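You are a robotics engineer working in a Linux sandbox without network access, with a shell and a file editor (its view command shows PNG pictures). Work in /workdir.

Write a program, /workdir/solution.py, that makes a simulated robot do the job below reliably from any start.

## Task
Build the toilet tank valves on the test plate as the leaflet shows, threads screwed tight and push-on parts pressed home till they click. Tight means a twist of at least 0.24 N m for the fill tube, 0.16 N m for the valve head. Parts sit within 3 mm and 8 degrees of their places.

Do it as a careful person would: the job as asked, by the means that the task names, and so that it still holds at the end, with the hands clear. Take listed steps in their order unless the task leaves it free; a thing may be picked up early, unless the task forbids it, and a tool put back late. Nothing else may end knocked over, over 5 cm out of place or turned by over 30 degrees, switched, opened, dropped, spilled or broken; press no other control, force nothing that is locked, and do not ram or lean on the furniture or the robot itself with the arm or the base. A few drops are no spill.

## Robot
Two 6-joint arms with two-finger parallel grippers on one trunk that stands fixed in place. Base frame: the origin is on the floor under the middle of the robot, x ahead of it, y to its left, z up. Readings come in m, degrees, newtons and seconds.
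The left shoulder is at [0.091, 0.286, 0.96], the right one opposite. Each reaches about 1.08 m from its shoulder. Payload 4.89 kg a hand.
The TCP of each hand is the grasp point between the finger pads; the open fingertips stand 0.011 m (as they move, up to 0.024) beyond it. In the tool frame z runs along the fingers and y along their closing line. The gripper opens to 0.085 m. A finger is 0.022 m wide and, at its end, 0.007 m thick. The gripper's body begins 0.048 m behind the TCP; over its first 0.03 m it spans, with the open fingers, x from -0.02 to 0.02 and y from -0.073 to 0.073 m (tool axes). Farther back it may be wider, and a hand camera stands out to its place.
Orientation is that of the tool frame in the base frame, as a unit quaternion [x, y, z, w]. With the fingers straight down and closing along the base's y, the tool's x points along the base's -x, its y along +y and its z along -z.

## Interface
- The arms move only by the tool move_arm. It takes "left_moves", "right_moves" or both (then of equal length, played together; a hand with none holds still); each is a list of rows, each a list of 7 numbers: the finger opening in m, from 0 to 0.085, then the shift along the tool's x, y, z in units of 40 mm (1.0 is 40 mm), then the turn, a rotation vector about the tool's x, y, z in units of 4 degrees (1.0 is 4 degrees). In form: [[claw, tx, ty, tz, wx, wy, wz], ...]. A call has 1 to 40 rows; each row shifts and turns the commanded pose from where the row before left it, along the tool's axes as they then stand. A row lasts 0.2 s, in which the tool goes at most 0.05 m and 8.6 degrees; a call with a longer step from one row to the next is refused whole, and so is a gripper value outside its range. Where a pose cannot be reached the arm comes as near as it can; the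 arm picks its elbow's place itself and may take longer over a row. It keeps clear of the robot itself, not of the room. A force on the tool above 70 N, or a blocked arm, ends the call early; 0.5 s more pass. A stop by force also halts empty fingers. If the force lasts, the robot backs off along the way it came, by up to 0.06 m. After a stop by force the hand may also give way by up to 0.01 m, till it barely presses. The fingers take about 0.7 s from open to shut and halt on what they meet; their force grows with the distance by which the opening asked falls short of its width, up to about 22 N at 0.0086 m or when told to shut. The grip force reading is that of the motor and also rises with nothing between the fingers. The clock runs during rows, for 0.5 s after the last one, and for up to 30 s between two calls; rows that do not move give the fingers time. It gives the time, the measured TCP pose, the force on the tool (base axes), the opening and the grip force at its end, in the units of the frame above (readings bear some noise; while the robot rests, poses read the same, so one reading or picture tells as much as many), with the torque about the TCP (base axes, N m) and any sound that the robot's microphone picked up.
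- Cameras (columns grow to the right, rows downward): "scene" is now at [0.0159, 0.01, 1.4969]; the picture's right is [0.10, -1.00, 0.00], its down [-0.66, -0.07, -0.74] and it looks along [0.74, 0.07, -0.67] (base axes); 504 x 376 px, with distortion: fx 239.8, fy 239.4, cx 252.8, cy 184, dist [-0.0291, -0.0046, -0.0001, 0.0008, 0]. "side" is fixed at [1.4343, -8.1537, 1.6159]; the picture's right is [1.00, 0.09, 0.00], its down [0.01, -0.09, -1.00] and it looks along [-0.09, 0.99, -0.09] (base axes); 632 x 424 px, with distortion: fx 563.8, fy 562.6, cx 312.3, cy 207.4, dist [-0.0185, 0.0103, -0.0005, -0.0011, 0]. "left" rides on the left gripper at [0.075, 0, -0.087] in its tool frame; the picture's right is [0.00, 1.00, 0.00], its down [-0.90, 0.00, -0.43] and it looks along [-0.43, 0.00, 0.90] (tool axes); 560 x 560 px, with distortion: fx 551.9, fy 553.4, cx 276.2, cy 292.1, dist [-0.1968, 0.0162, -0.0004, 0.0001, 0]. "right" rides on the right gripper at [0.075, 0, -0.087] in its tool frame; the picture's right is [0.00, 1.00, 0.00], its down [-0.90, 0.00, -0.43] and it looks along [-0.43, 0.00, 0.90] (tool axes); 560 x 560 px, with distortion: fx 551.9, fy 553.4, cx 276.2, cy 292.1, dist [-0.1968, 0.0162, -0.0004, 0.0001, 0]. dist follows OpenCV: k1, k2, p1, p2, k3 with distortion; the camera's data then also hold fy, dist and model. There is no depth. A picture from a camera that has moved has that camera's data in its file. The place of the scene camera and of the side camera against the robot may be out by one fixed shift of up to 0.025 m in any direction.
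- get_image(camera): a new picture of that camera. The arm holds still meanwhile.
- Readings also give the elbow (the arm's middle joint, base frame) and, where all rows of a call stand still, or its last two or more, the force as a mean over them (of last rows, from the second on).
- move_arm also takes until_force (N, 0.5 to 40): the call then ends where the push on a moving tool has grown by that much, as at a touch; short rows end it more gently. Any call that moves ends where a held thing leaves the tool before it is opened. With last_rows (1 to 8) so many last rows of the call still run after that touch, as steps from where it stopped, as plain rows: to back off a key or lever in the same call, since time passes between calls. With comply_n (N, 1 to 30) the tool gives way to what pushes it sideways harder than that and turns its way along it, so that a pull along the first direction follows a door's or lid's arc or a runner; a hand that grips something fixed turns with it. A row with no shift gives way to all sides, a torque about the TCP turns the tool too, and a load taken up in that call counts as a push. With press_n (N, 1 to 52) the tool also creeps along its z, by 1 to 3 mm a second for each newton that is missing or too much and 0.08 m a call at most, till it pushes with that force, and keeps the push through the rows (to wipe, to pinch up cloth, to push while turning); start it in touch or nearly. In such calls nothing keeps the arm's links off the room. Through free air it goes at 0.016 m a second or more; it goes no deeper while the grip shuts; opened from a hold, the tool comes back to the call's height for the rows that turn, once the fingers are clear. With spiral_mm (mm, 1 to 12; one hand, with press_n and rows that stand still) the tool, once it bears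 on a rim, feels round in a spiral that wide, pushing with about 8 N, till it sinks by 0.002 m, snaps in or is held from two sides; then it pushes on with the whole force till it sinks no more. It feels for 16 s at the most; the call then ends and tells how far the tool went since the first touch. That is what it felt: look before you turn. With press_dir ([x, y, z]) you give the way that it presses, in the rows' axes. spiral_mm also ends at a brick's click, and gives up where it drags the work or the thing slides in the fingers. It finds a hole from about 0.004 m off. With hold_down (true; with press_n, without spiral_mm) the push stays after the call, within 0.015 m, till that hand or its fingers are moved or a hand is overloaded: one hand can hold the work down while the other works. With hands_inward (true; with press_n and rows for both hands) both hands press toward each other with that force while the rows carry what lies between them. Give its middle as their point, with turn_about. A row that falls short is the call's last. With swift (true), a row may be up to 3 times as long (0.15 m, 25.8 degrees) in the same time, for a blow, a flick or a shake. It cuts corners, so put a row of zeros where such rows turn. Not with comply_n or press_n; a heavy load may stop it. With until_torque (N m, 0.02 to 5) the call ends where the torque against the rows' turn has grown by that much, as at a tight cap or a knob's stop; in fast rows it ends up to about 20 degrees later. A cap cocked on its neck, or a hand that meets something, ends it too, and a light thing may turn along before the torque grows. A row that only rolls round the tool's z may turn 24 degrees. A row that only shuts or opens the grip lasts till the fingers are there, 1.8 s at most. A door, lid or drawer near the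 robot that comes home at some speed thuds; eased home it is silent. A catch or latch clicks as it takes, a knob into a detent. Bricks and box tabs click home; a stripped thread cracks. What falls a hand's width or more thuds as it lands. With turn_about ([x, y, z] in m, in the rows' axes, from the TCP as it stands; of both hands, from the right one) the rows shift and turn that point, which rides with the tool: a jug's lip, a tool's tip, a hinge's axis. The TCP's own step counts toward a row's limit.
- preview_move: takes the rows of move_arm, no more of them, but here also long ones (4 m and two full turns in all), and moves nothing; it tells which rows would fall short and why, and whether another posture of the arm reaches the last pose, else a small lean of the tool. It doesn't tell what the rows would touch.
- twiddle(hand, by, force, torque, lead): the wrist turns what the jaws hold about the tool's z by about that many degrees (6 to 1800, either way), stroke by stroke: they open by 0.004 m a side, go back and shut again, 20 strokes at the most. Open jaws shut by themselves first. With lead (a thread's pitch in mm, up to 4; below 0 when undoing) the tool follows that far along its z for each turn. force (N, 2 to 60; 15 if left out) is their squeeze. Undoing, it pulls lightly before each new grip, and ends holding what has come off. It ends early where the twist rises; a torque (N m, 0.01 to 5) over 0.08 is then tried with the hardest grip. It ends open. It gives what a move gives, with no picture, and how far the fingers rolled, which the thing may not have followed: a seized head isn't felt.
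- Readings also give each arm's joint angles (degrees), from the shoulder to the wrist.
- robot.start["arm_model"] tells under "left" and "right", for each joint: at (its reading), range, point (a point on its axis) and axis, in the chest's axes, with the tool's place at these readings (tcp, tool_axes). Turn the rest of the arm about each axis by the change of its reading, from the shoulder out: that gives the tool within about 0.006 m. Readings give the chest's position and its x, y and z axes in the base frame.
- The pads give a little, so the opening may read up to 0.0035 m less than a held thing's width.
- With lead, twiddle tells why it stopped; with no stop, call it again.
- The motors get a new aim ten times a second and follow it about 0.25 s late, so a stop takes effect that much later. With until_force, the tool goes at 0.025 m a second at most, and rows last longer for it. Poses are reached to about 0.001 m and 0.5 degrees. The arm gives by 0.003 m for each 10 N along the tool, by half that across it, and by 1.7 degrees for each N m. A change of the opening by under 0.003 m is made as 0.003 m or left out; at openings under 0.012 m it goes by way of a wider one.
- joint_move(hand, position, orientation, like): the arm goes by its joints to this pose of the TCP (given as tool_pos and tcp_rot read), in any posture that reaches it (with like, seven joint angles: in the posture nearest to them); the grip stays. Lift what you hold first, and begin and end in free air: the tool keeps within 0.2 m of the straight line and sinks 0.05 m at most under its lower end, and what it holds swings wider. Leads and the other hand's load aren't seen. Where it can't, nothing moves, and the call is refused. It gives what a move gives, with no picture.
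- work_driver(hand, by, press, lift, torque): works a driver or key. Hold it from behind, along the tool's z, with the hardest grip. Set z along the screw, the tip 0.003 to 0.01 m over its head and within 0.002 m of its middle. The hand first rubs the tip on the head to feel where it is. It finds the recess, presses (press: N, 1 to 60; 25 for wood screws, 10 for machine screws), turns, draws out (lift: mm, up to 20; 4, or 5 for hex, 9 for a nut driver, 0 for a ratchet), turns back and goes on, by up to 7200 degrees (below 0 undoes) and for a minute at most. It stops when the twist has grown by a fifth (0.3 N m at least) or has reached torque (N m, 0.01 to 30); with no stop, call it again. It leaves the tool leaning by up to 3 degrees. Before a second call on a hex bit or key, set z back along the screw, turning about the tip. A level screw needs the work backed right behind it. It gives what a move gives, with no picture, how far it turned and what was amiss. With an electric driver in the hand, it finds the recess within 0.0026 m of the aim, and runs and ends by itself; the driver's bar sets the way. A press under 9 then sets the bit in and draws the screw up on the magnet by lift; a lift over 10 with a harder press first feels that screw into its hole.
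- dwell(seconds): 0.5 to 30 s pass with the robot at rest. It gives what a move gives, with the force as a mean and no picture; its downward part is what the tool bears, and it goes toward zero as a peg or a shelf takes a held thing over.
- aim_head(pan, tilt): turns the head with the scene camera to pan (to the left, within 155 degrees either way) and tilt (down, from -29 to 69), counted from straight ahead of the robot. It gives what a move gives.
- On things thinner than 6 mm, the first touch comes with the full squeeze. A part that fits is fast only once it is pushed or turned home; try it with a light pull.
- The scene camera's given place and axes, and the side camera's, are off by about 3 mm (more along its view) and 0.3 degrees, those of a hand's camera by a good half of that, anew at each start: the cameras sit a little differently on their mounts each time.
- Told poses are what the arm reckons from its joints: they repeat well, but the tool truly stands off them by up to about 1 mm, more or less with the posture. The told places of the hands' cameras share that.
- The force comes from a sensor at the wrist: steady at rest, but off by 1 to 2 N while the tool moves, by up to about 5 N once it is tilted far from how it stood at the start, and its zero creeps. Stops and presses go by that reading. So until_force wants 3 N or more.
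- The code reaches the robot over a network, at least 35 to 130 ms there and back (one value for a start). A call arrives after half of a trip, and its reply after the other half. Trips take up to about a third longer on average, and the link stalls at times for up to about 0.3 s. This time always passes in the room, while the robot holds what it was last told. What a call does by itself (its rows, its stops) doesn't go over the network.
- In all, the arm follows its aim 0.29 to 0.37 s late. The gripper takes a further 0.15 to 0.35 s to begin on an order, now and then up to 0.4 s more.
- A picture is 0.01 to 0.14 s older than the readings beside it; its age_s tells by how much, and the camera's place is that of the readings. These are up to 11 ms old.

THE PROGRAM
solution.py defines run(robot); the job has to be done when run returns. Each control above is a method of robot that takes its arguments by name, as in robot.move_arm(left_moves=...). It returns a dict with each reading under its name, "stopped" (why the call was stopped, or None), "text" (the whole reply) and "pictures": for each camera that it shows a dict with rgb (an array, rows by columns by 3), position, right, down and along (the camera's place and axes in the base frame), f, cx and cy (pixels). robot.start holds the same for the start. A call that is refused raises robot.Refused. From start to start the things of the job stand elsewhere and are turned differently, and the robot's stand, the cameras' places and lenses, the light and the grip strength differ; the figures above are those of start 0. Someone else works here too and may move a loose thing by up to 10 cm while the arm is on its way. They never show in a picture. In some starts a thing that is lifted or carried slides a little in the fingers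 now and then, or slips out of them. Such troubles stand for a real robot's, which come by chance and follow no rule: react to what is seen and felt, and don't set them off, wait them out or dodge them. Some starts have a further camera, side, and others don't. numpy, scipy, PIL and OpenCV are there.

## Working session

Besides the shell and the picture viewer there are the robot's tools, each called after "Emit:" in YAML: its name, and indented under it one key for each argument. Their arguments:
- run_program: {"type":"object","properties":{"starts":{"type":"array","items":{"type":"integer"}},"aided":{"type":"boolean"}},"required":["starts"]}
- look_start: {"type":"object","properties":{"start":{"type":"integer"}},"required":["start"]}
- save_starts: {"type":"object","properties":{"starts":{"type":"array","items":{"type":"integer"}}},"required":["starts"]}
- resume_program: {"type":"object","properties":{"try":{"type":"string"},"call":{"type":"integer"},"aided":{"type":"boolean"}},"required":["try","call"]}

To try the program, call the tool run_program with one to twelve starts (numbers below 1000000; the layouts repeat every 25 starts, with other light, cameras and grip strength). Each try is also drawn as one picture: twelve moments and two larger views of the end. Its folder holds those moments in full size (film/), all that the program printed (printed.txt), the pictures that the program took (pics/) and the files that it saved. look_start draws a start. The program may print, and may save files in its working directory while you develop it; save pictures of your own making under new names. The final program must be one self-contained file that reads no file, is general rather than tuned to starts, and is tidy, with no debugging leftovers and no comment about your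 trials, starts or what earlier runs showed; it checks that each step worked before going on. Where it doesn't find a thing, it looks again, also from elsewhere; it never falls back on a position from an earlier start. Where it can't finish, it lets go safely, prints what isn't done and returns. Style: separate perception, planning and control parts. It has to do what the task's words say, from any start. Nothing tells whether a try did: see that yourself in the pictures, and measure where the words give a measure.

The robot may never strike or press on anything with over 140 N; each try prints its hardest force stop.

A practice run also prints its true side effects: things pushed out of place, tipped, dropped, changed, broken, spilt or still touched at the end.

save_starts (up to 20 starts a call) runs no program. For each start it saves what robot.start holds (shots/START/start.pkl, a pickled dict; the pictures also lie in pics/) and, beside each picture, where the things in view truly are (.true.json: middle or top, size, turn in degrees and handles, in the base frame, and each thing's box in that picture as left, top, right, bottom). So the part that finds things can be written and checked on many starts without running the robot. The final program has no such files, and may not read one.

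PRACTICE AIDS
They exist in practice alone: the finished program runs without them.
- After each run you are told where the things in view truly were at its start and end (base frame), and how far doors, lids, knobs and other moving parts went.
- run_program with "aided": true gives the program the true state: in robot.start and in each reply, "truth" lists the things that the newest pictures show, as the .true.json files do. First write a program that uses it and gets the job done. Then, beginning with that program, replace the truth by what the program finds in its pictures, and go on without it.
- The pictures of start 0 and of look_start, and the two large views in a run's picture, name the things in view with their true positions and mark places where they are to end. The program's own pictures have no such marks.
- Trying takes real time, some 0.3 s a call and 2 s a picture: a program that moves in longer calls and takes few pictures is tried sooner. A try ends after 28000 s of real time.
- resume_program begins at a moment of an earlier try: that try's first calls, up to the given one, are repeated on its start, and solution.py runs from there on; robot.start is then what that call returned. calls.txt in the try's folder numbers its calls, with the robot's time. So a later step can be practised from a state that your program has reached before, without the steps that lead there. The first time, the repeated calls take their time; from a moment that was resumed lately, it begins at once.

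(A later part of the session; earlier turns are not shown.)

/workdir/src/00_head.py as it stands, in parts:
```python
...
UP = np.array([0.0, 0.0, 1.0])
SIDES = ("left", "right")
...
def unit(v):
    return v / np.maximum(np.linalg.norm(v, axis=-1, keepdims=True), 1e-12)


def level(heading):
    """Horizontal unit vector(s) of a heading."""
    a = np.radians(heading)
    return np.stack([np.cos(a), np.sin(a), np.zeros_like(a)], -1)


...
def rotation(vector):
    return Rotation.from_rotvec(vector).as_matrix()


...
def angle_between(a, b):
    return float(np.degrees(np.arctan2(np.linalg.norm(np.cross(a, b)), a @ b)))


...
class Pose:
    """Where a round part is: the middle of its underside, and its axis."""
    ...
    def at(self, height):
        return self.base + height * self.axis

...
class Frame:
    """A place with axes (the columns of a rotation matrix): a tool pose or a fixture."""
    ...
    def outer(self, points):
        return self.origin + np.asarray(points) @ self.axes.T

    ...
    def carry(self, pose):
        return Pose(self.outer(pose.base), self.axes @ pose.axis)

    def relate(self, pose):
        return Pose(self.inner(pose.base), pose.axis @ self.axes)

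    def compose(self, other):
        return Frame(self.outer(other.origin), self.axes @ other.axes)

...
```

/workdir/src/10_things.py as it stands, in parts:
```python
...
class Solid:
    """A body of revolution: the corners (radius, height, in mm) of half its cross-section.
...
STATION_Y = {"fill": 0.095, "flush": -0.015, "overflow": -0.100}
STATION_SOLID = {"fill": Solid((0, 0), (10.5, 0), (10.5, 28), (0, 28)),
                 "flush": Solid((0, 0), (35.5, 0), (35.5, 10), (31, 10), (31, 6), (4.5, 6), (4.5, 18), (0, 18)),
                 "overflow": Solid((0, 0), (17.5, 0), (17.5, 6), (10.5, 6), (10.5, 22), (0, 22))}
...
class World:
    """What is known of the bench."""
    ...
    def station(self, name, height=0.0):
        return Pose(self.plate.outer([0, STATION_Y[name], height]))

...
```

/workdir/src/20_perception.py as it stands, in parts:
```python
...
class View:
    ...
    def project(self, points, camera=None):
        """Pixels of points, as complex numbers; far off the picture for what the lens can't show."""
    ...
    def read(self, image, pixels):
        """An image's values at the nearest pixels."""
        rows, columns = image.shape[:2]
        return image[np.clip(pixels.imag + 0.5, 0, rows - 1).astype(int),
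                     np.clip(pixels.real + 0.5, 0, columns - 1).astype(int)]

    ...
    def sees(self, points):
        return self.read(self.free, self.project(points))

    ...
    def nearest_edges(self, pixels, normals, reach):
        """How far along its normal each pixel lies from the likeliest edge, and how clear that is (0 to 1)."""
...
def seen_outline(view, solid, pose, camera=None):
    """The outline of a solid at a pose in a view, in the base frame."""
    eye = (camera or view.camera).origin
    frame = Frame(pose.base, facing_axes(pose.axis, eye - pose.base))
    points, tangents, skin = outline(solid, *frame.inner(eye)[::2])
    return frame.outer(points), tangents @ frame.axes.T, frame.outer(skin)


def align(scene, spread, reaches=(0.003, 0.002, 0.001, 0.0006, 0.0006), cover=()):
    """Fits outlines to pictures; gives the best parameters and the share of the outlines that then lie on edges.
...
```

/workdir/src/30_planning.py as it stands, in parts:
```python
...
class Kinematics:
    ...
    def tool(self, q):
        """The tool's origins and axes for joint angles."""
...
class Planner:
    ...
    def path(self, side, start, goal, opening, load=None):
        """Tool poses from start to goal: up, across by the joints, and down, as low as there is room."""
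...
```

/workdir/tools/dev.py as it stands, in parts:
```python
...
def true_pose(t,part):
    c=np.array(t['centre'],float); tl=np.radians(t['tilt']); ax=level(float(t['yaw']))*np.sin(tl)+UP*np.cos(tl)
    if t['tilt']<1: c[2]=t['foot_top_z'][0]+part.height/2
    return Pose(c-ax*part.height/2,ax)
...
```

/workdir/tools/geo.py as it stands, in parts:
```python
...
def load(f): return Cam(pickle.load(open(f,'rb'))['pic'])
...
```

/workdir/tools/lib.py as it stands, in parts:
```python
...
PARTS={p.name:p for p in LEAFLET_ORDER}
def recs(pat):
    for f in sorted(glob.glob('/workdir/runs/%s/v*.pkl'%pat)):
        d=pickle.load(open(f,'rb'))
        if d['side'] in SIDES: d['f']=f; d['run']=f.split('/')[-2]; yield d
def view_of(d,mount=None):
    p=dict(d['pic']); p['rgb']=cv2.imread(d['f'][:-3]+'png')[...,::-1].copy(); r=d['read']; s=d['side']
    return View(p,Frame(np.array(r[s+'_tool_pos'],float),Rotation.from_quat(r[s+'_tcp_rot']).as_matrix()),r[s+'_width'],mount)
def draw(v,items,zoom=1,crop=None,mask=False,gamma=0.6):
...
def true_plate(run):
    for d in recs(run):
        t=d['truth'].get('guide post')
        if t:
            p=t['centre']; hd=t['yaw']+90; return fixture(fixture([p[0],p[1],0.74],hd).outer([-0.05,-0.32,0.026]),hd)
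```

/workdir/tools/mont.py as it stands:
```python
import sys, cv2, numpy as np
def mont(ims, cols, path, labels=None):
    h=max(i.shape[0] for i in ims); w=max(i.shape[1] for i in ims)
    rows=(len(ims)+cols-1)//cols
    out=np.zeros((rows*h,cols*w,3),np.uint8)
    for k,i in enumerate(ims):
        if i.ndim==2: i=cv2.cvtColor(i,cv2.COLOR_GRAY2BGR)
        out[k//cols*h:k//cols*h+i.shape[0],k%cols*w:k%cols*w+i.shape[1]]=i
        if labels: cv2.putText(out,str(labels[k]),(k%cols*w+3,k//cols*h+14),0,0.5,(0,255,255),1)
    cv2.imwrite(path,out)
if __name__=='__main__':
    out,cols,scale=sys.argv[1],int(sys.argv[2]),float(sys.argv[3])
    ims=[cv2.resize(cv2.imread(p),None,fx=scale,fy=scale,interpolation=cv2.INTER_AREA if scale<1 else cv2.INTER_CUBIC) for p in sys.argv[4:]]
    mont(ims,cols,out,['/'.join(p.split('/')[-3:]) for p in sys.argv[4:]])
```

View /workdir/tmp/m.png

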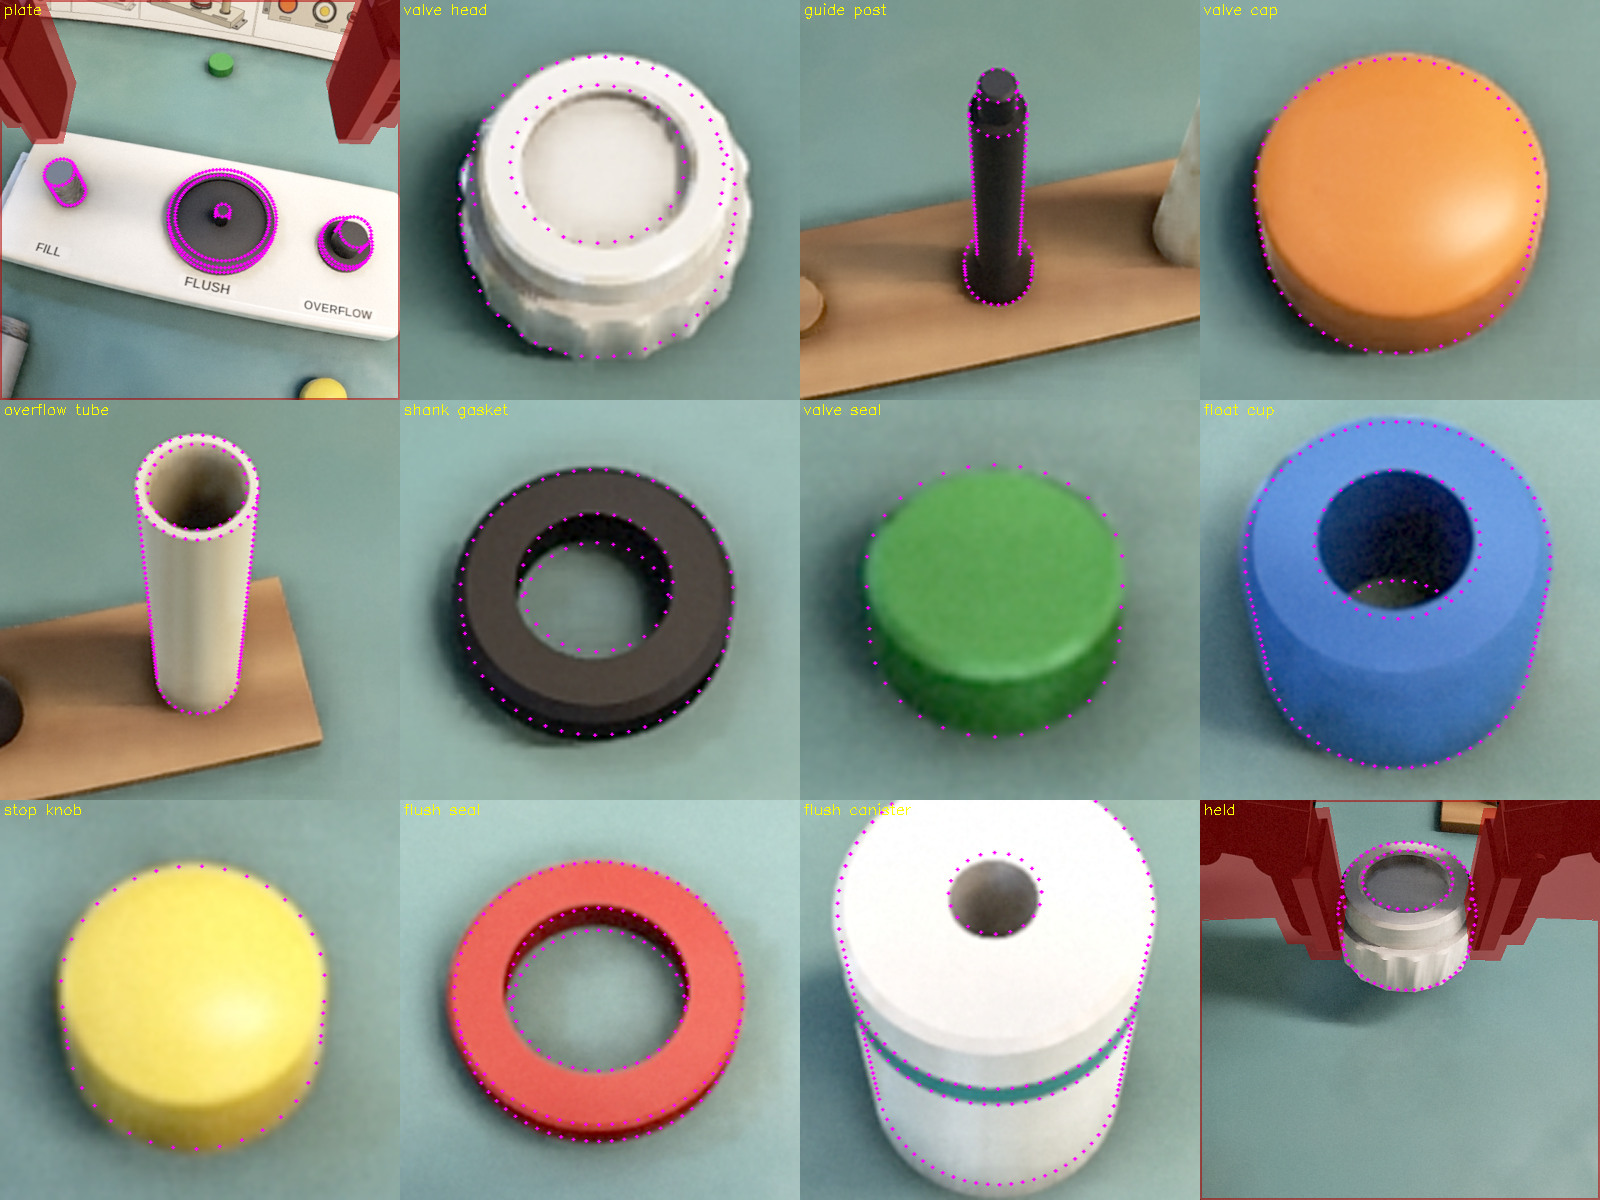

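```bash
cd /workdir; cat >> src/20_perception.py <<'E'
def moved_plate(plate, values):
    return Frame(plate.origin + values[:3], rotation(values[3] * UP) @ plate.axes)


def calibrate(views, plate):
    """From one camera's views of the bare plate: the plate's frame, that camera's mount, and how well they fit."""
    def mount(values):
        return Frame(values[4:7], rotation(values[7:]))

    def scene(values):
        world = World(moved_plate(plate, values))
        return [(view, view.told.compose(mount(values)), solid, world.station(name))
                for view in views for name, solid in STATION_SOLID.items()]

    values, support = align(scene, [0.005] * 3 + [0.03] + [0.002] * 3 + [0.004] * 3,
                            (0.005, 0.004, 0.003, 0.002, 0.001, 0.0006, 0.0006))
    return moved_plate(plate, values), mount(values), support


E
cat > tools/cal.py <<'E'
from lib import *
M={}
for run in sorted(os.path.basename(r) for p in sys.argv[1:] for r in glob.glob('runs/'+p)):
    R=list(recs(run)); pl=true_plate(run); out=''
    for side in SIDES:
        vs=[view_of(d) for d in R if d['tag']=='plate' and d['side']==side]
        p,m,s=calibrate(vs,pl); M[run,side]=(m.origin,m.axes)
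        out+=' | %s %s %.2f  %s %s %.2f'%(side[0],(p.origin-pl.origin)*1e3,angle_between(p.axes[:,0],pl.axes[:,0]),m.origin*1e3,Rotation.from_matrix(m.axes).as_rotvec(degrees=True),s)
    print(run[:3],run[9:],out)
old=pickle.load(open('tmp/mounts.pkl','rb')) if os.path.exists('tmp/mounts.pkl') else {}
pickle.dump({**old,**M},open('tmp/mounts.pkl','wb'))
E
cat > tools/prof.py <<'E'
from lib import *
M=pickle.load(open('tmp/mounts.pkl','rb'))
obs={}
for d in list(recs('012_*'))+list(recs('013_*')):
    kind,_,name=d['tag'].partition(' '); m=Frame(*M[d['run'],d['side']])
    if kind=='plate':
        w=World(true_plate(d['run']))
        for k in STATION_Y: obs.setdefault(k,[]).append((d,m,w.station(k)))
    elif kind in('close','hover') and name in d['truth'] and d['truth'][name]['tilt']==0:
        obs.setdefault(name,[]).append((d,m,true_pose(d['truth'][name],PARTS[name])))
for name in sys.argv[1:]:
    name=[k for k in obs if k==name or (name not in obs and k.endswith(name))][0]
    solid=PARTS[name].solid if name in PARTS else STATION_SOLID[name]
    items=[]
    for d,m,p in obs[name][::max(1,len(obs[name])//28)]:
        v=view_of(d,m); v.edges; v.tones; items.append((v,p))
    C=np.r_[solid.corners,solid.marks]*1000; C0=C.copy(); n=len(solid.corners)
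    for it,reach in enumerate((0.002,0.002,0.0012,0.001,0.0008,0.0008)):
        solid=Solid(*C[:n],marks=C[n:]); A=np.eye(C.size)/1.0**2; b=(C0-C).ravel()/1.0**2; sup=[]; errs=[]
        for i in range(len(C)):
            if C0[i,1]==0: A[2*i+1,2*i+1]+=1e6
            if C0[i,0]==0: A[2*i,2*i]+=1e6
            if i<n:
              j=(i+1)%n
              for c in (0,1):
                if C0[i,c]==C0[j,c]:
                    e=np.zeros(C.size); e[2*i+c]=1; e[2*j+c]=-1; A+=1e6*np.outer(e,e)
        for v,p in items:
            x,s=align(lambda x:[(v,v.camera,solid,Pose(p.base+[x[0],x[1],0]))],[.003,.003],(0.002,0.001,0.0006)); q=Pose(p.base+[x[0],x[1],0]); sup.append(s); errs.append(x*1e3)
            P,T,_=seen_outline(v,solid,q); ok=v.sees(P); P,T=P[ok],T[ok]
            if len(P)<10: continue
            px=v.project(P); al=v.project(P+1e-4*T)-px; N=1j*al/abs(al); sc=v.focal[0]/np.linalg.norm(q.base-v.camera.origin)
            miss,cl=v.nearest_edges(px,N,max(reach*sc,1.5)); L=P-q.base; rad=unit(L*[1,1,0]); rh=np.c_[np.hypot(L[:,0],L[:,1]),L[:,2]]*1000
            dn=lambda D:((v.project(P+1e-3*D)-px)*np.conj(N)).real/sc*1e3
            jr,jh=dn(rad),dn(UP); J=np.zeros((len(P),C.size+3)); J[:,-3]=dn(np.array([1.,0,0])); J[:,-2]=dn(np.array([0,1.,0])); J[:,-1]=jh
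            for k in range(len(P)):
                dd=np.linalg.norm(C-rh[k],axis=1)
                if dd.min()<1e-3: ws={dd.argmin():1}
                else:
                    S=np.roll(C[:n],-1,0)-C[:n]; t=np.clip(((rh[k]-C[:n])*S).sum(1)/(S*S).sum(1),0,1); i=np.linalg.norm(C[:n]+t[:,None]*S-rh[k],axis=1).argmin(); ws={i:1-t[i],(i+1)%n:t[i]}
                for i,wt in ws.items(): J[k,2*i]+=wt*jr[k]; J[k,2*i+1]+=wt*jh[k]
            r=miss/sc*1e3; W=cl/(1+(r/(reach*600))**2)/0.8**2
            H=J.T@(J*W[:,None]); g=J.T@(W*r); H[-3:,-3:]+=np.diag([1/0.7**2,1/0.7**2,1/0.7**2]); g[-3:-1]-=x*1e3/0.7**2
            K=H[:-3,-3:]@np.linalg.inv(H[-3:,-3:]); A+=H[:-3,:-3]-K@H[-3:,:-3]; b+=g[:-3]-K@g[-3:]
        C=C+np.linalg.solve(A,b).reshape(-1,2); C=np.round(C,3)+0.0
    print(name,len(items),'sup %.2f min %.2f'%(np.mean(sup),min(sup)),'rms',np.sqrt(np.mean(np.square(errs),0)),[tuple(c) for c in np.round(C,1).tolist()])
E
time python tools/cal.py '012_*' '013_*'; time python tools/prof.py fill flush overflow
```

```text
012 13  | l [ 0.52 -1.34 -0.78] 0.00  [0.69 1.39 1.4 ] [-0.15  0.   -0.04] 0.75 | r [ 0.76 -0.44 -2.33] 0.16  [-1.06  1.2   0.49] [-0.1  -0.1  -0.05] 0.77
012 14  | l [-1.8  -1.81 -0.86] 0.18  [-0.08 -0.06 -1.08] [-0.11  0.01  0.01] 0.73 | r [-0.75  0.07 -3.28] 0.04  [-0.74 -1.87 -1.57] [ 0.1  -0.02  0.01] 0.77
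012 16  | l [-0.22 -1.19 -0.68] 0.07  [0.95 0.36 0.39] [ 0.08  0.03 -0.02] 0.68 | r [-0.65  0.35 -2.69] 0.08  [1.2  0.35 0.73] [ 0.05  0.07 -0.02] 0.71
012 19  | l [ 1.5   2.12 -1.73] 0.04  [-0.34 -2.19 -0.8 ] [-0.   -0.05 -0.05] 0.72 | r [ 0.43  0.4  -2.72] 0.04  [-0.16 -1.63 -3.3 ] [ 0.02 -0.01 -0.01] 0.74
012 2  | l [ 0.19  1.57 -0.23] 0.23  [ 1.31 -1.74  0.53] [-0.01  0.03 -0.05] 0.72 | r [-0.06  0.81 -2.78] 0.00  [-0.58  0.93  3.67] [-0.13 -0.07 -0.04] 0.77
012 3  | l [ 0.6   0.71 -2.37] 0.18  [0.19 1.01 1.26] [-0.07  0.   -0.02] 0.74 | r [ 0.75 -0.11 -2.8 ] 0.02  [-1.17  0.89  0.8 ] [-0.01  0.11  0.09] 0.60
012 4  | l [-0.73  1.09  0.12] 0.01  [ 0.18 -1.1   0.46] [-0.06  0.   -0.01] 0.79 | r [-0.27 -0.11 -1.12] 0.14  [0.4  0.17 1.37] [-0.04  0.04  0.02] 0.79
012 8  | l [ 0.16 -1.95 -1.67] 0.09  [-0.24  0.23  3.2 ] [ 0.04 -0.03 -0.03] 0.76 | r [ 0.84 -1.06 -3.27] 0.02  [ 0.71 -0.61 -1.11] [-0.03  0.03 -0.  ] 0.75
013 1  | l [ 1.19 -1.3  -0.92] 0.34  [-0.46 -0.37  0.47] [-0.01  0.07  0.06] 0.78 | r [ 0.24  0.02 -1.13] 0.18  [0.41 1.21 3.26] [-0.02 -0.   -0.03] 0.82
013 10  | l [-0.44  0.58 -1.21] 0.05  [ 0.68 -1.48  0.8 ] [ 0.03  0.04 -0.02] 0.80 | r [-0.43  0.87 -2.52] 0.15  [-0.01  0.24 -0.53] [-0.03 -0.02 -0.02] 0.78
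013 11  | l [-0.48 -1.85 -0.01] 0.20  [-0.89  1.21  1.88] [-0.23 -0.08 -0.02] 0.78 | r [-0.35  0.14 -4.09] 0.20  [ 1.27 -2.15  1.76] [ 0.04  0.01 -0.08] 0.74
013 12  | l [-0.68  1.06 -0.43] 0.14  [ 0.13 -0.18  2.62] [-0.04  0.02 -0.01] 0.73 | r [-0.38  0.86 -2.45] 0.02  [0.67 0.29 1.56] [-0.06  0.05 -0.01] 0.76
013 16  | l [-0.16 -1.18 -0.28] 0.10  [ 0.8   0.7  -0.01] [ 0.09  0.04 -0.01] 0.67 | r [-0.59  0.27 -3.16] 0.11  [1.14 0.09 1.02] [ 0.07  0.07 -0.02] 0.71
013 5  | l [-1.09 -1.37  0.18] 0.05  [ 0.9  -1.21  1.39] [-0.11  0.05  0.01] 0.72 | r [ 0.59 -0.01 -1.13] 0.08  [0.96 0.41 3.36] [-0.07  0.04 -0.01] 0.76
013 7  | l [-0.2   1.32 -0.92] 0.06  [ 0.92 -0.97  1.71] [ 0.09  0.02 -0.06] 0.77 | r [ 0.14 -0.16 -1.62] 0.16  [-0.31 -0.17  3.2 ] [-0.08 -0.03 -0.02] 0.74
013 9  | l [ 0.71  1.54 -0.04] 0.22  [-1.25  0.7  -1.47] [-0.03 -0.09 -0.01] 0.78 | r [-0.21  0.46 -1.94] 0.02  [-0.03  0.55  1.58] [-0.03 -0.04 -0.06] 0.80
fill 32 sup 0.88 min 0.77 rms [0.86 1.16] [(0.0, 0.0), (10.9, 0.0), (10.9, 27.7), (0.0, 27.7)]
flush 32 sup 0.89 min 0.80 rms [0.85 1.15] [(0.0, 0.0), (35.8, 0.0), (35.8, 8.1), (30.7, 8.1), (30.7, 6.0), (4.3, 6.0), (4.3, 18.8), (0.0, 18.8)]
overflow 32 sup 0.80 min 0.28 rms [0.81 1.  ] [(0.0, 0.0), (17.7, 0.0), (17.7, 4.8), (10.2, 4.8), (10.2, 19.6), (0.0, 19.6)]
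real	0m18.921s
user	0m18.386s
sys	0m0.596s

real	0m12.684s
user	0m12.479s
sys	0m0.379s
```

```bash
cd /workdir; cat > tools/setsolid.py <<'E'
import re,sys
def setsolid(key,text):
    s=open('/workdir/src/10_things.py').read(); i=s.index(key); a=s.index('Solid(',i); d=0
    for b in range(a+5,len(s)):
        d+=(s[b]=='(')-(s[b]==')')
        if d==0: break
    open('/workdir/src/10_things.py','w').write(s[:a]+'Solid('+text+')'+s[b+1:])
E
python - <<'E'
import sys; sys.path.insert(0,'tools')
from setsolid import setsolid
setsolid('STATION_SOLID = {"fill"','(0, 0), (10.9, 0), (10.9, 27.7), (0, 27.7)')
setsolid('"flush": Solid','(0, 0), (35.8, 0), (35.8, 8), (30.7, 8), (30.7, 6), (4.3, 6), (4.3, 18.8), (0, 18.8)')
setsolid('"overflow": Solid','(0, 0), (17.7, 0), (17.7, 5), (10.2, 5), (10.2, 19.6), (0, 19.6)')
E
python tools/cal.py '012_*' '013_*' | head -6; python tools/prof.py fill flush overflow gasket "float cup" head "valve seal" cap "flush seal" post canister knob "overflow tube"
```

```text
012 13  | l [ 0.57 -1.17  1.13] 0.16  [0.59 1.65 1.64] [-0.13  0.02  0.02] 0.89 | r [ 0.76 -0.44  0.07] 0.23  [-1.18  1.69 -0.14] [-0.08 -0.09 -0.03] 0.89
012 14  | l [-1.72 -1.68  1.55] 0.21  [-0.25  1.09 -1.29] [0.03 0.07 0.09] 0.88 | r [-0.82  0.09 -0.96] 0.07  [-0.51 -1.66 -2.25] [ 0.07 -0.07  0.01] 0.89
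012 16  | l [-0.38 -1.4   1.46] 0.06  [ 0.52  0.53 -0.06] [0.05 0.07 0.09] 0.82 | r [-0.79  0.29 -1.05] 0.03  [1.43 0.11 0.63] [ 0.01  0.02 -0.03] 0.83
012 19  | l [1.55 2.16 0.37] 0.00  [-0.43 -1.68 -0.81] [ 0.04 -0.04 -0.06] 0.88 | r [ 0.48  0.48 -0.06] 0.17  [-0.49 -1.21 -4.08] [-0.02  0.05  0.05] 0.87
012 2  | l [0.16 1.52 1.95] 0.22  [ 1.17 -0.9   0.37] [ 0.1   0.05 -0.05] 0.89 | r [-0.09  0.78 -0.48] 0.02  [-0.8   1.19  3.17] [-0.15 -0.03 -0.01] 0.89
012 3  | l [0.59 0.71 0.09] 0.09  [0.33 1.24 0.76] [-0.11 -0.02 -0.1 ] 0.88 | r [ 0.72 -0.14 -0.83] 0.05  [-0.96  0.66  0.41] [-0.02  0.07  0.07] 0.81
fill 32 sup 0.88 min 0.76 rms [0.84 1.13] [(0.0, 0.0), (10.9, 0.0), (10.9, 27.8), (0.0, 27.8)]
flush 32 sup 0.90 min 0.80 rms [0.86 1.14] [(0.0, 0.0), (35.8, 0.0), (35.8, 8.1), (30.8, 8.1), (30.8, 6.0), (4.3, 6.0), (4.3, 19.0), (0.0, 19.0)]
overflow 32 sup 0.82 min 0.34 rms [0.81 1.21] [(0.0, 0.0), (17.7, 0.0), (17.7, 4.8), (10.2, 4.8), (10.2, 19.6), (0.0, 19.6)]
shank gasket 25 sup 0.90 min 0.71 rms [0.84 1.17] [(11.8, 0.0), (21.0, 0.0), (21.0, 7.0), (19.3, 9.2), (11.8, 9.2)]
float cup 22 sup 0.91 min 0.55 rms [1.06 1.12] [(14.1, 0.0), (25.0, 0.0), (28.9, 1.8), (28.9, 42.7), (26.1, 48.1), (14.1, 48.1)]
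valve head 22 sup 0.74 min 0.37 rms [0.83 1.12] [(11.0, 0.0), (22.5, 0.0), (22.5, 14.3), (19.3, 16.0), (19.3, 23.9), (17.5, 23.4), (13.0, 23.4), (13.0, 22.0), (0.0, 22.0), (0.0, 12.0), (11.0, 12.0)]
valve seal 22 sup 0.92 min 0.36 rms [0.76 1.06] [(0.0, 0.0), (11.9, 0.0), (11.9, 10.5), (10.5, 12.0), (0.0, 12.0)]
valve cap 22 sup 0.95 min 0.30 rms [0.83 1.27] [(20.0, 0.0), (23.8, 0.0), (23.8, 16.5), (19.0, 21.0), (10.0, 23.0), (0.0, 23.0), (0.0, 18.0), (20.0, 18.0)]
flush seal 20 sup 0.94 min 0.87 rms [0.7  0.85] [(18.7, 0.0), (30.0, 0.0), (30.0, 8.5), (18.7, 8.5)]
guide post 20 sup 0.88 min 0.81 rms [0.67 1.37] [(5.0, 0.0), (11.5, 0.0), (11.5, 9.3), (6.6, 18.0), (6.6, 113.4), (4.4, 113.4), (4.4, 124.5), (0.0, 124.5), (0.0, 12.0), (5.0, 12.0)]
flush canister 20 sup 0.79 min 0.59 rms [0.83 0.85] [(7.6, 0.0), (23.2, 0.0), (28.2, 7.0), (28.2, 82.5), (26.1, 84.8), (7.6, 84.8), (27.5, 55.0), (27.5, 63.0)]
stop knob 20 sup 1.00 min 1.00 rms [0.56 0.84] [(5.0, 0.0), (14.2, 0.0), (14.2, 12.8), (11.6, 16.4), (5.0, 18.0), (0.0, 18.0), (0.0, 12.0), (5.0, 12.0)]
overflow tube 20 sup 0.89 min 0.40 rms [0.67 1.14] [(11.3, 0.0), (13.7, 0.0), (13.7, 120.2), (11.3, 120.2)]
```

```bash
cd /workdir; python - <<'E'
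import sys; sys.path.insert(0,'tools')
from setsolid import setsolid
setsolid('GASKET = Part','(11.8, 0), (21, 0), (21, 7), (19.3, 9.3), (11.8, 9.3)')
setsolid('FLOAT = Part','(14.1, 0), (26, 0), (28.9, 3), (28.9, 43), (26, 48), (14.1, 48)')
setsolid('HEAD = Part','(11, 0), (22.5, 0), (22.5, 14), (20, 15.5), (20, 23.5), (18.5, 25.5), (13.2, 25.5), (13.2, 22), (0, 22),\n                  (0, 12), (11, 12)')
setsolid('CAP = Part','(20, 0), (23.8, 0), (23.8, 16.5), (19, 21), (10, 23), (0, 23), (0, 18), (20, 18)')
setsolid('FLUSH_SEAL = Part','(18.7, 0), (30, 0), (30, 8.5), (18.7, 8.5)')
setsolid('POST = Part','(5, 0), (11.5, 0), (11.5, 9.3), (6.6, 17), (6.6, 113.4), (4.4, 113.4), (4.4, 124.5), (0, 124.5), (0, 12),\n                  (5, 12)')
setsolid('CANISTER = Part','(7.6, 0), (23.2, 0), (28.2, 7), (28.2, 82.5), (26, 85), (7.6, 85), marks=((28.3, 55), (28.3, 63))')
setsolid('KNOB = Part','(5, 0), (14.2, 0), (14.2, 12.8), (11.6, 16.4), (5, 18), (0, 18), (0, 12), (5, 12)')
setsolid('OVERFLOW = Part','(11.3, 0), (13.7, 0), (13.7, 120), (11.3, 120)')
E
python tools/prof.py gasket "float cup" head cap "flush seal" post canister
cat > tools/t2.py <<'E'
from lib import *
M=pickle.load(open('tmp/mounts.pkl','rb')); ims=[];lb=[]
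for run in ('013_start12','013_start10'):
  for d in recs(run):
    kind,_,name=d['tag'].partition(' ')
    if kind=='lifted' and (run=='013_start12' or name=='valve head'):
        part=PARTS[name]; v=view_of(d,Frame(*M[run,d['side']])); p=v.tool.relate(true_pose(d['truth'][name],part)); p.axis[1]=0; mid=p.at(part.band[1]); mid[1]=0
        def f(x):
            ax=rotation([0,x[3],0])@unit(p.axis); return v.tool.carry(Pose(mid+x[:3]-ax*part.band[1],ax))
        x,s=align(lambda x:[(v,v.camera,part.solid,f(x))],[.003,.003,.003,.03]); print(name,x[:3]*1e3,np.degrees(x[3]).round(1),round(s,2))
        r=280 if part.height>0.04 else 150
        ims.append(draw(v,[(part.solid,f(x))],200/r,(f(x).at(part.height/2),r))); lb.append(name)
mont(ims,4,'tmp/m.png',lb)
E
python tools/t2.py
```

```text
shank gasket 25 sup 0.90 min 0.70 rms [0.84 1.17] [(11.8, 0.0), (21.0, 0.0), (21.0, 7.0), (19.4, 9.2), (11.8, 9.2)]
float cup 22 sup 0.91 min 0.56 rms [1.06 1.12] [(14.1, 0.0), (26.0, 0.0), (28.9, 1.7), (28.9, 42.6), (26.1, 48.1), (14.1, 48.1)]
valve head 22 sup 0.74 min 0.36 rms [1.02 1.13] [(11.0, 0.0), (22.6, 0.0), (22.6, 14.2), (19.2, 15.5), (19.2, 24.0), (18.5, 23.3), (13.0, 23.3), (13.0, 22.0), (0.0, 22.0), (0.0, 12.0), (11.0, 12.0)]
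valve cap 22 sup 0.94 min 0.29 rms [0.84 1.27] [(20.0, 0.0), (23.8, 0.0), (23.8, 16.5), (19.0, 21.0), (10.0, 23.0), (0.0, 23.0), (0.0, 18.0), (20.0, 18.0)]
flush seal 20 sup 0.94 min 0.87 rms [0.7  0.85] [(18.7, 0.0), (30.0, 0.0), (30.0, 8.5), (18.7, 8.5)]
guide post 20 sup 0.87 min 0.80 rms [0.65 1.37] [(5.0, 0.0), (11.5, 0.0), (11.5, 8.4), (6.6, 17.0), (6.6, 113.3), (4.4, 113.3), (4.4, 124.3), (0.0, 124.3), (0.0, 12.0), (5.0, 12.0)]
flush canister 20 sup 0.84 min 0.72 rms [0.69 0.95] [(7.5, 0.0), (23.2, 0.0), (28.1, 1.5), (28.1, 83.4), (26.1, 85.6), (7.5, 85.6), (29.2, 56.9), (28.1, 61.1)]
shank gasket [-0.92  1.09 -0.31] -0.1 0.77
fill tube [ 0.34 -1.07 -1.61] 0.9 0.69
float cup [1.62 0.94 0.82] 0.3 0.92
valve head [-0.36  0.51 -0.95] -0.2 0.75
valve seal [-1.33  1.31  0.02] -0.0 0.98
valve cap [-0.74  1.57 -1.31] -0.2 0.99
flush seal [-0.8   1.28  1.89] 0.4 0.68
guide post [ 0.18  1.16 -0.95] 0.3 0.87
flush canister [-2.36  0.68  2.87] 2.5 0.79
stop knob [0.49 0.86 1.69] 0.0 0.98
overflow tube [ 0.19  1.03 -1.76] 0.2 0.93
valve head [-0.03  1.38  0.85] -0.4 0.88
```

View /workdir/tmp/m.png

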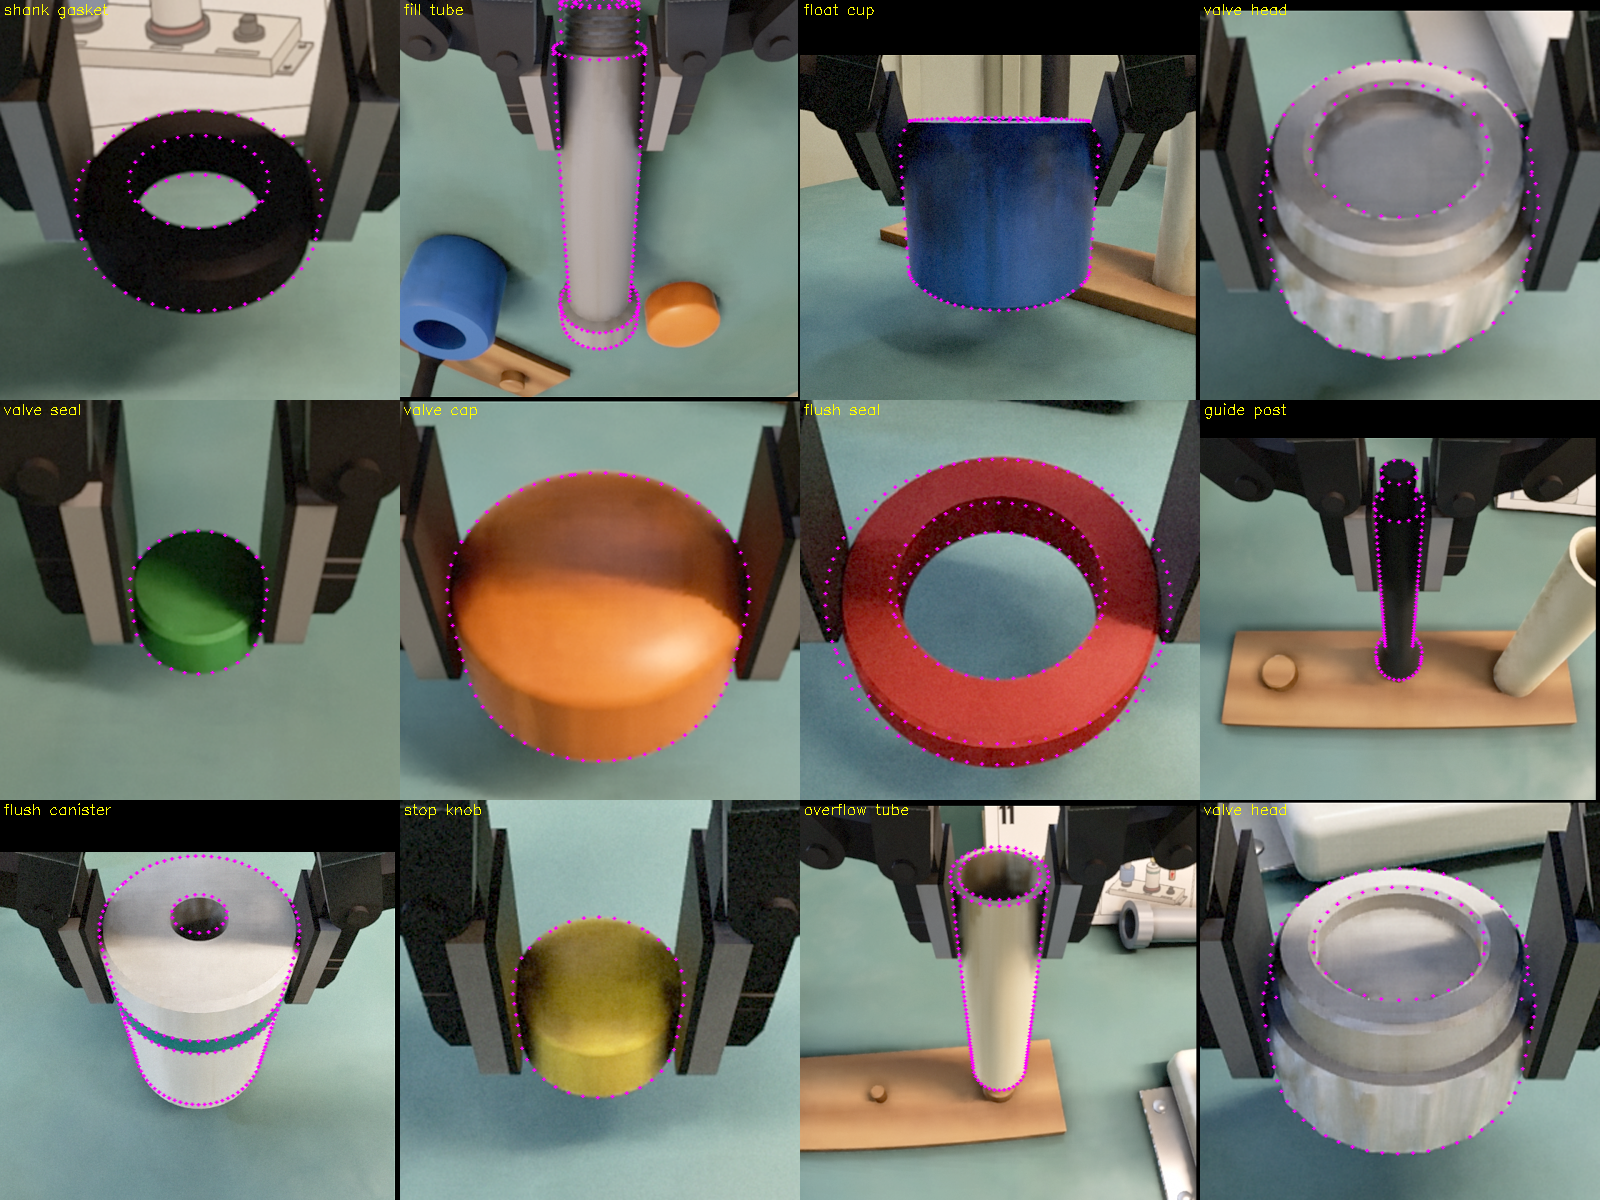

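```bash
cd /workdir; python - <<'E'
import sys; sys.path.insert(0,'tools')
from setsolid import setsolid
setsolid('FLOAT = Part','(14.1, 0), (27, 0), (28.9, 2), (28.9, 42.6), (26, 48), (14.1, 48)')
setsolid('HEAD = Part','(11, 0), (22.6, 0), (22.6, 14), (19.5, 15), (19.5, 22.5), (17.8, 24), (13, 24), (13, 21), (0, 21),\n                  (0, 12), (11, 12)')
setsolid('POST = Part','(5, 0), (11.5, 0), (11.5, 8.4), (6.6, 17), (6.6, 113.4), (4.4, 113.4), (4.4, 124.5), (0, 124.5), (0, 12),\n                  (5, 12)')
setsolid('CANISTER = Part','(7.5, 0), (27, 0), (28.1, 1.5), (28.1, 83), (26, 85.3), (7.5, 85.3), marks=((28.3, 55.5), (28.3, 61))')
E
python tools/prof.py head canister
cat > tools/t3.py <<'E'
from lib import *
M=pickle.load(open('tmp/mounts.pkl','rb')); out={}
for d in recs('013_*'):
    kind,_,name=d['tag'].partition(' '); run=d['run']
    if kind=='lifted' and name in('valve cap','stop knob','overflow tube','guide post','float cup') :
      res=[]
      for m in (None,Frame(*M[run,d['side']])):
        part=PARTS[name]; v=view_of(d,m); p=v.tool.relate(true_pose(d['truth'][name],part)); p.axis[1]=0; mid=p.at(part.band[1]); ty=mid[1]; mid[1]=0
        def f(x):
            ax=rotation([0,x[3],0])@unit(p.axis); return v.tool.carry(Pose(mid+x[:3]-ax*part.band[1],ax))
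        x,s=align(lambda x:[(v,v.camera,part.solid,f(x))],[.003,.003,.003,.03]); res+=list(x[:3]*1e3)
      out.setdefault((run,d['side']),[]).append(res+[ty*1e3])
for k,r in out.items(): r=np.array(r); print(k,len(r),'raw',r.mean(0)[:3],'cal',r.mean(0)[3:6],'sd',r.std(0)[3:6],'true y %.1f'%r[:,6].mean())
E
python tools/t3.py
```

```text
valve head 22 sup 0.74 min 0.39 rms [0.92 1.11] [(11.0, 0.0), (22.6, 0.0), (22.6, 13.6), (19.3, 15.0), (19.3, 23.6), (17.8, 23.1), (13.0, 23.1), (13.0, 21.0), (0.0, 21.0), (0.0, 12.0), (11.0, 12.0)]
flush canister 20 sup 0.84 min 0.72 rms [0.64 0.98] [(7.6, 0.0), (27.0, 0.0), (28.2, 0.8), (28.2, 83.0), (26.2, 85.2), (7.6, 85.2), (29.2, 57.1), (28.1, 60.5)]
('013_start1', 'left') 4 raw [-1.2  -0.24 -0.42] cal [-1.04 -0.48  0.28] sd [0.65 0.29 0.75] true y 0.6
('013_start1', 'right') 1 raw [ 0.65 -0.76 -0.86] cal [-0.62 -0.45  0.46] sd [0. 0. 0.] true y 0.2
('013_start10', 'left') 4 raw [-0.79  0.47 -1.61] cal [ 0.07  1.21 -0.06] sd [0.28 0.29 0.32] true y 0.0
('013_start10', 'right') 1 raw [0.56 0.37 1.85] cal [0.11 0.18 1.32] sd [0. 0. 0.] true y -0.6
('013_start12', 'right') 2 raw [ 1.56 -0.03  1.01] cal [0.67 0.87 1.64] sd [0.18 0.01 0.05] true y 0.1
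('013_start12', 'left') 3 raw [ 0.62  1.05 -2.61] cal [-0.13  1.26 -1.34] sd [0.43 0.22 0.34] true y -0.2
('013_start16', 'right') 3 raw [ 0.92 -1.84  1.5 ] cal [ 0.87 -0.39  2.14] sd [0.29 0.03 0.64] true y -0.6
('013_start16', 'left') 2 raw [ 0.24 -2.08 -0.76] cal [-0.35 -1.52 -1.33] sd [0.26 0.1  0.05] true y -0.2
('013_start5', 'left') 4 raw [-0.16 -1.31 -2.34] cal [-0.23 -0.3  -1.04] sd [0.3  0.2  0.34] true y 1.2
('013_start5', 'right') 1 raw [ 0.81 -0.52 -0.47] cal [-0.21  0.28  0.98] sd [0. 0. 0.] true y 0.0
('013_start7', 'left') 4 raw [-0.15  0.11 -2.21] cal [ 0.16  0.99 -0.92] sd [0.34 0.27 0.59] true y -0.3
('013_start7', 'right') 1 raw [-0.02  1.   -1.12] cal [-0.8   0.47  0.3 ] sd [0. 0. 0.] true y 0.1
('013_start9', 'left') 1 raw [-1.88  2.65  3.64] cal [-1.81  1.15  1.81] sd [0. 0. 0.] true y -0.0
```

```bash
cd /workdir; python - <<'E'
import sys; sys.path.insert(0,'tools')
from setsolid import setsolid
setsolid('HEAD = Part','(11, 0), (22.6, 0), (22.6, 13.6), (19.3, 15), (19.3, 22.5), (18, 23.6), (13, 23.6), (13, 21), (0, 21),\n                  (0, 12), (11, 12)')
setsolid('CANISTER = Part','(7.5, 0), (27, 0), (28.2, 1), (28.2, 83), (26, 85.2), (7.5, 85.2), marks=((28.4, 55.5), (28.4, 61))')
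E
cat > tools/col.py <<'E'
from lib import *
M=pickle.load(open('tmp/mounts.pkl','rb')); S={}
for d in list(recs('012_*'))+[d for d in recs('013_*') if d['tag'].split()[0] in('survey','lifted','hover')]:
    v=view_of(d,Frame(*M[d['run'],d['side']])); rgb=cv2.blur(v.rgb,(3,3)).astype(float)
    for name,t in d['truth'].items():
        part=PARTS.get(name)
        if part is None or t['tilt']>1: continue
        p=true_pose(t,part)
        if not v.sees(p.at(part.height/2)): continue
        P,T,K=seen_outline(v,part.solid,p); ok=v.sees(K)
        if ok.mean()<0.8: continue
        x,s=align(lambda x:[(v,v.camera,part.solid,Pose(p.base+[x[0],x[1],0]))],[.002,.002],(0.002,0.001))
        if s<0.55: continue
        c=v.read(rgb,v.project(K[ok]+[x[0],x[1],0])); ring=p.base+level(np.arange(0,360,15.))*(part.radius+0.012); b=np.median(v.read(rgb,v.project(ring)),0)
        S.setdefault(name,[]).append((np.median(c,0),b,d['f']))
pickle.dump(S,open('tmp/col.pkl','wb'))
def feat(c):
    c=np.array(c); hsv=cv2.cvtColor(c[None].astype(np.float32)/255,cv2.COLOR_RGB2HSV)[0]; return hsv
q=lambda a:np.percentile(a,[0,3,50,97,100]).round(2)
for name,r in S.items():
    c=np.array([a[0] for a in r]); b=np.array([a[1] for a in r]); h=feat(c); h[:,0]=(h[:,0]+30)%360-30
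    print('%-14s %3d'%(name,len(r)),'H',q(h[:,0]).round(),'S',q(h[:,1]),'V',q(h[:,2]),'rel',q(c.mean(1)/b.mean(1)))
b=np.array([a[1] for n in('valve cap','stop knob','valve seal') for a in S[n]]); h=feat(b); print('bench H',q(h[:,0]).round(),'S',q(h[:,1]),'V',q(h[:,2]))
E
python tools/col.py
```

```text
shank gasket    69 H [ -9.   0.  27.  60. 120.] S [0.   0.   0.33 0.56 0.57] V [0.01 0.01 0.07 0.48 0.56] rel [0.02 0.03 0.14 0.39 0.45]
valve head      37 H [-20.  11.  27. 170. 305.] S [0.02 0.03 0.1  0.2  0.24] V [0.47 0.49 0.72 0.88 0.93] rel [1.21 1.3  1.85 2.24 2.32]
valve cap       54 H [18. 18. 22. 34. 54.] S [0.39 0.63 0.84 0.94 0.94] V [0.34 0.43 0.81 0.99 1.  ] rel [0.68 0.69 1.21 1.71 1.8 ]
guide post      64 H [  0.   0.  30.  93. 120.] S [0.   0.07 0.29 0.73 0.79] V [0.02 0.02 0.04 0.21 0.24] rel [0.06 0.07 0.1  0.18 0.29]
overflow tube   78 H [35. 37. 46. 60. 62.] S [0.16 0.18 0.3  0.45 0.46] V [0.37 0.4  0.55 0.72 0.78] rel [0.46 0.54 1.23 2.16 2.26]
float cup       42 H [213. 217. 220. 223. 223.] S [0.51 0.56 0.78 0.9  0.91] V [0.11 0.26 0.49 0.71 0.81] rel [0.3  0.39 0.86 1.26 1.28]
stop knob       69 H [37. 41. 50. 59. 60.] S [0.53 0.55 0.73 0.84 0.85] V [0.32 0.43 0.88 1.   1.  ] rel [0.82 0.91 1.39 1.87 1.89]
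valve seal      69 H [110. 110. 118. 128. 129.] S [0.57 0.58 0.64 0.87 0.89] V [0.09 0.13 0.48 0.62 0.78] rel [0.14 0.19 0.77 0.84 0.86]
flush seal      47 H [1. 1. 4. 8. 8.] S [0.72 0.73 0.8  0.89 0.92] V [0.41 0.52 0.73 0.91 0.96] rel [0.55 0.56 0.73 1.05 1.28]
flush canister  57 H [-20. -14.  35. 165. 196.] S [0.   0.01 0.06 0.18 0.19] V [0.5  0.52 0.72 1.   1.  ] rel [1.07 1.12 1.85 2.69 2.98]
bench H [  0.  56. 162. 185. 193.] S [0.   0.15 0.28 0.38 0.44] V [0.19 0.22 0.45 0.76 1.  ]
```

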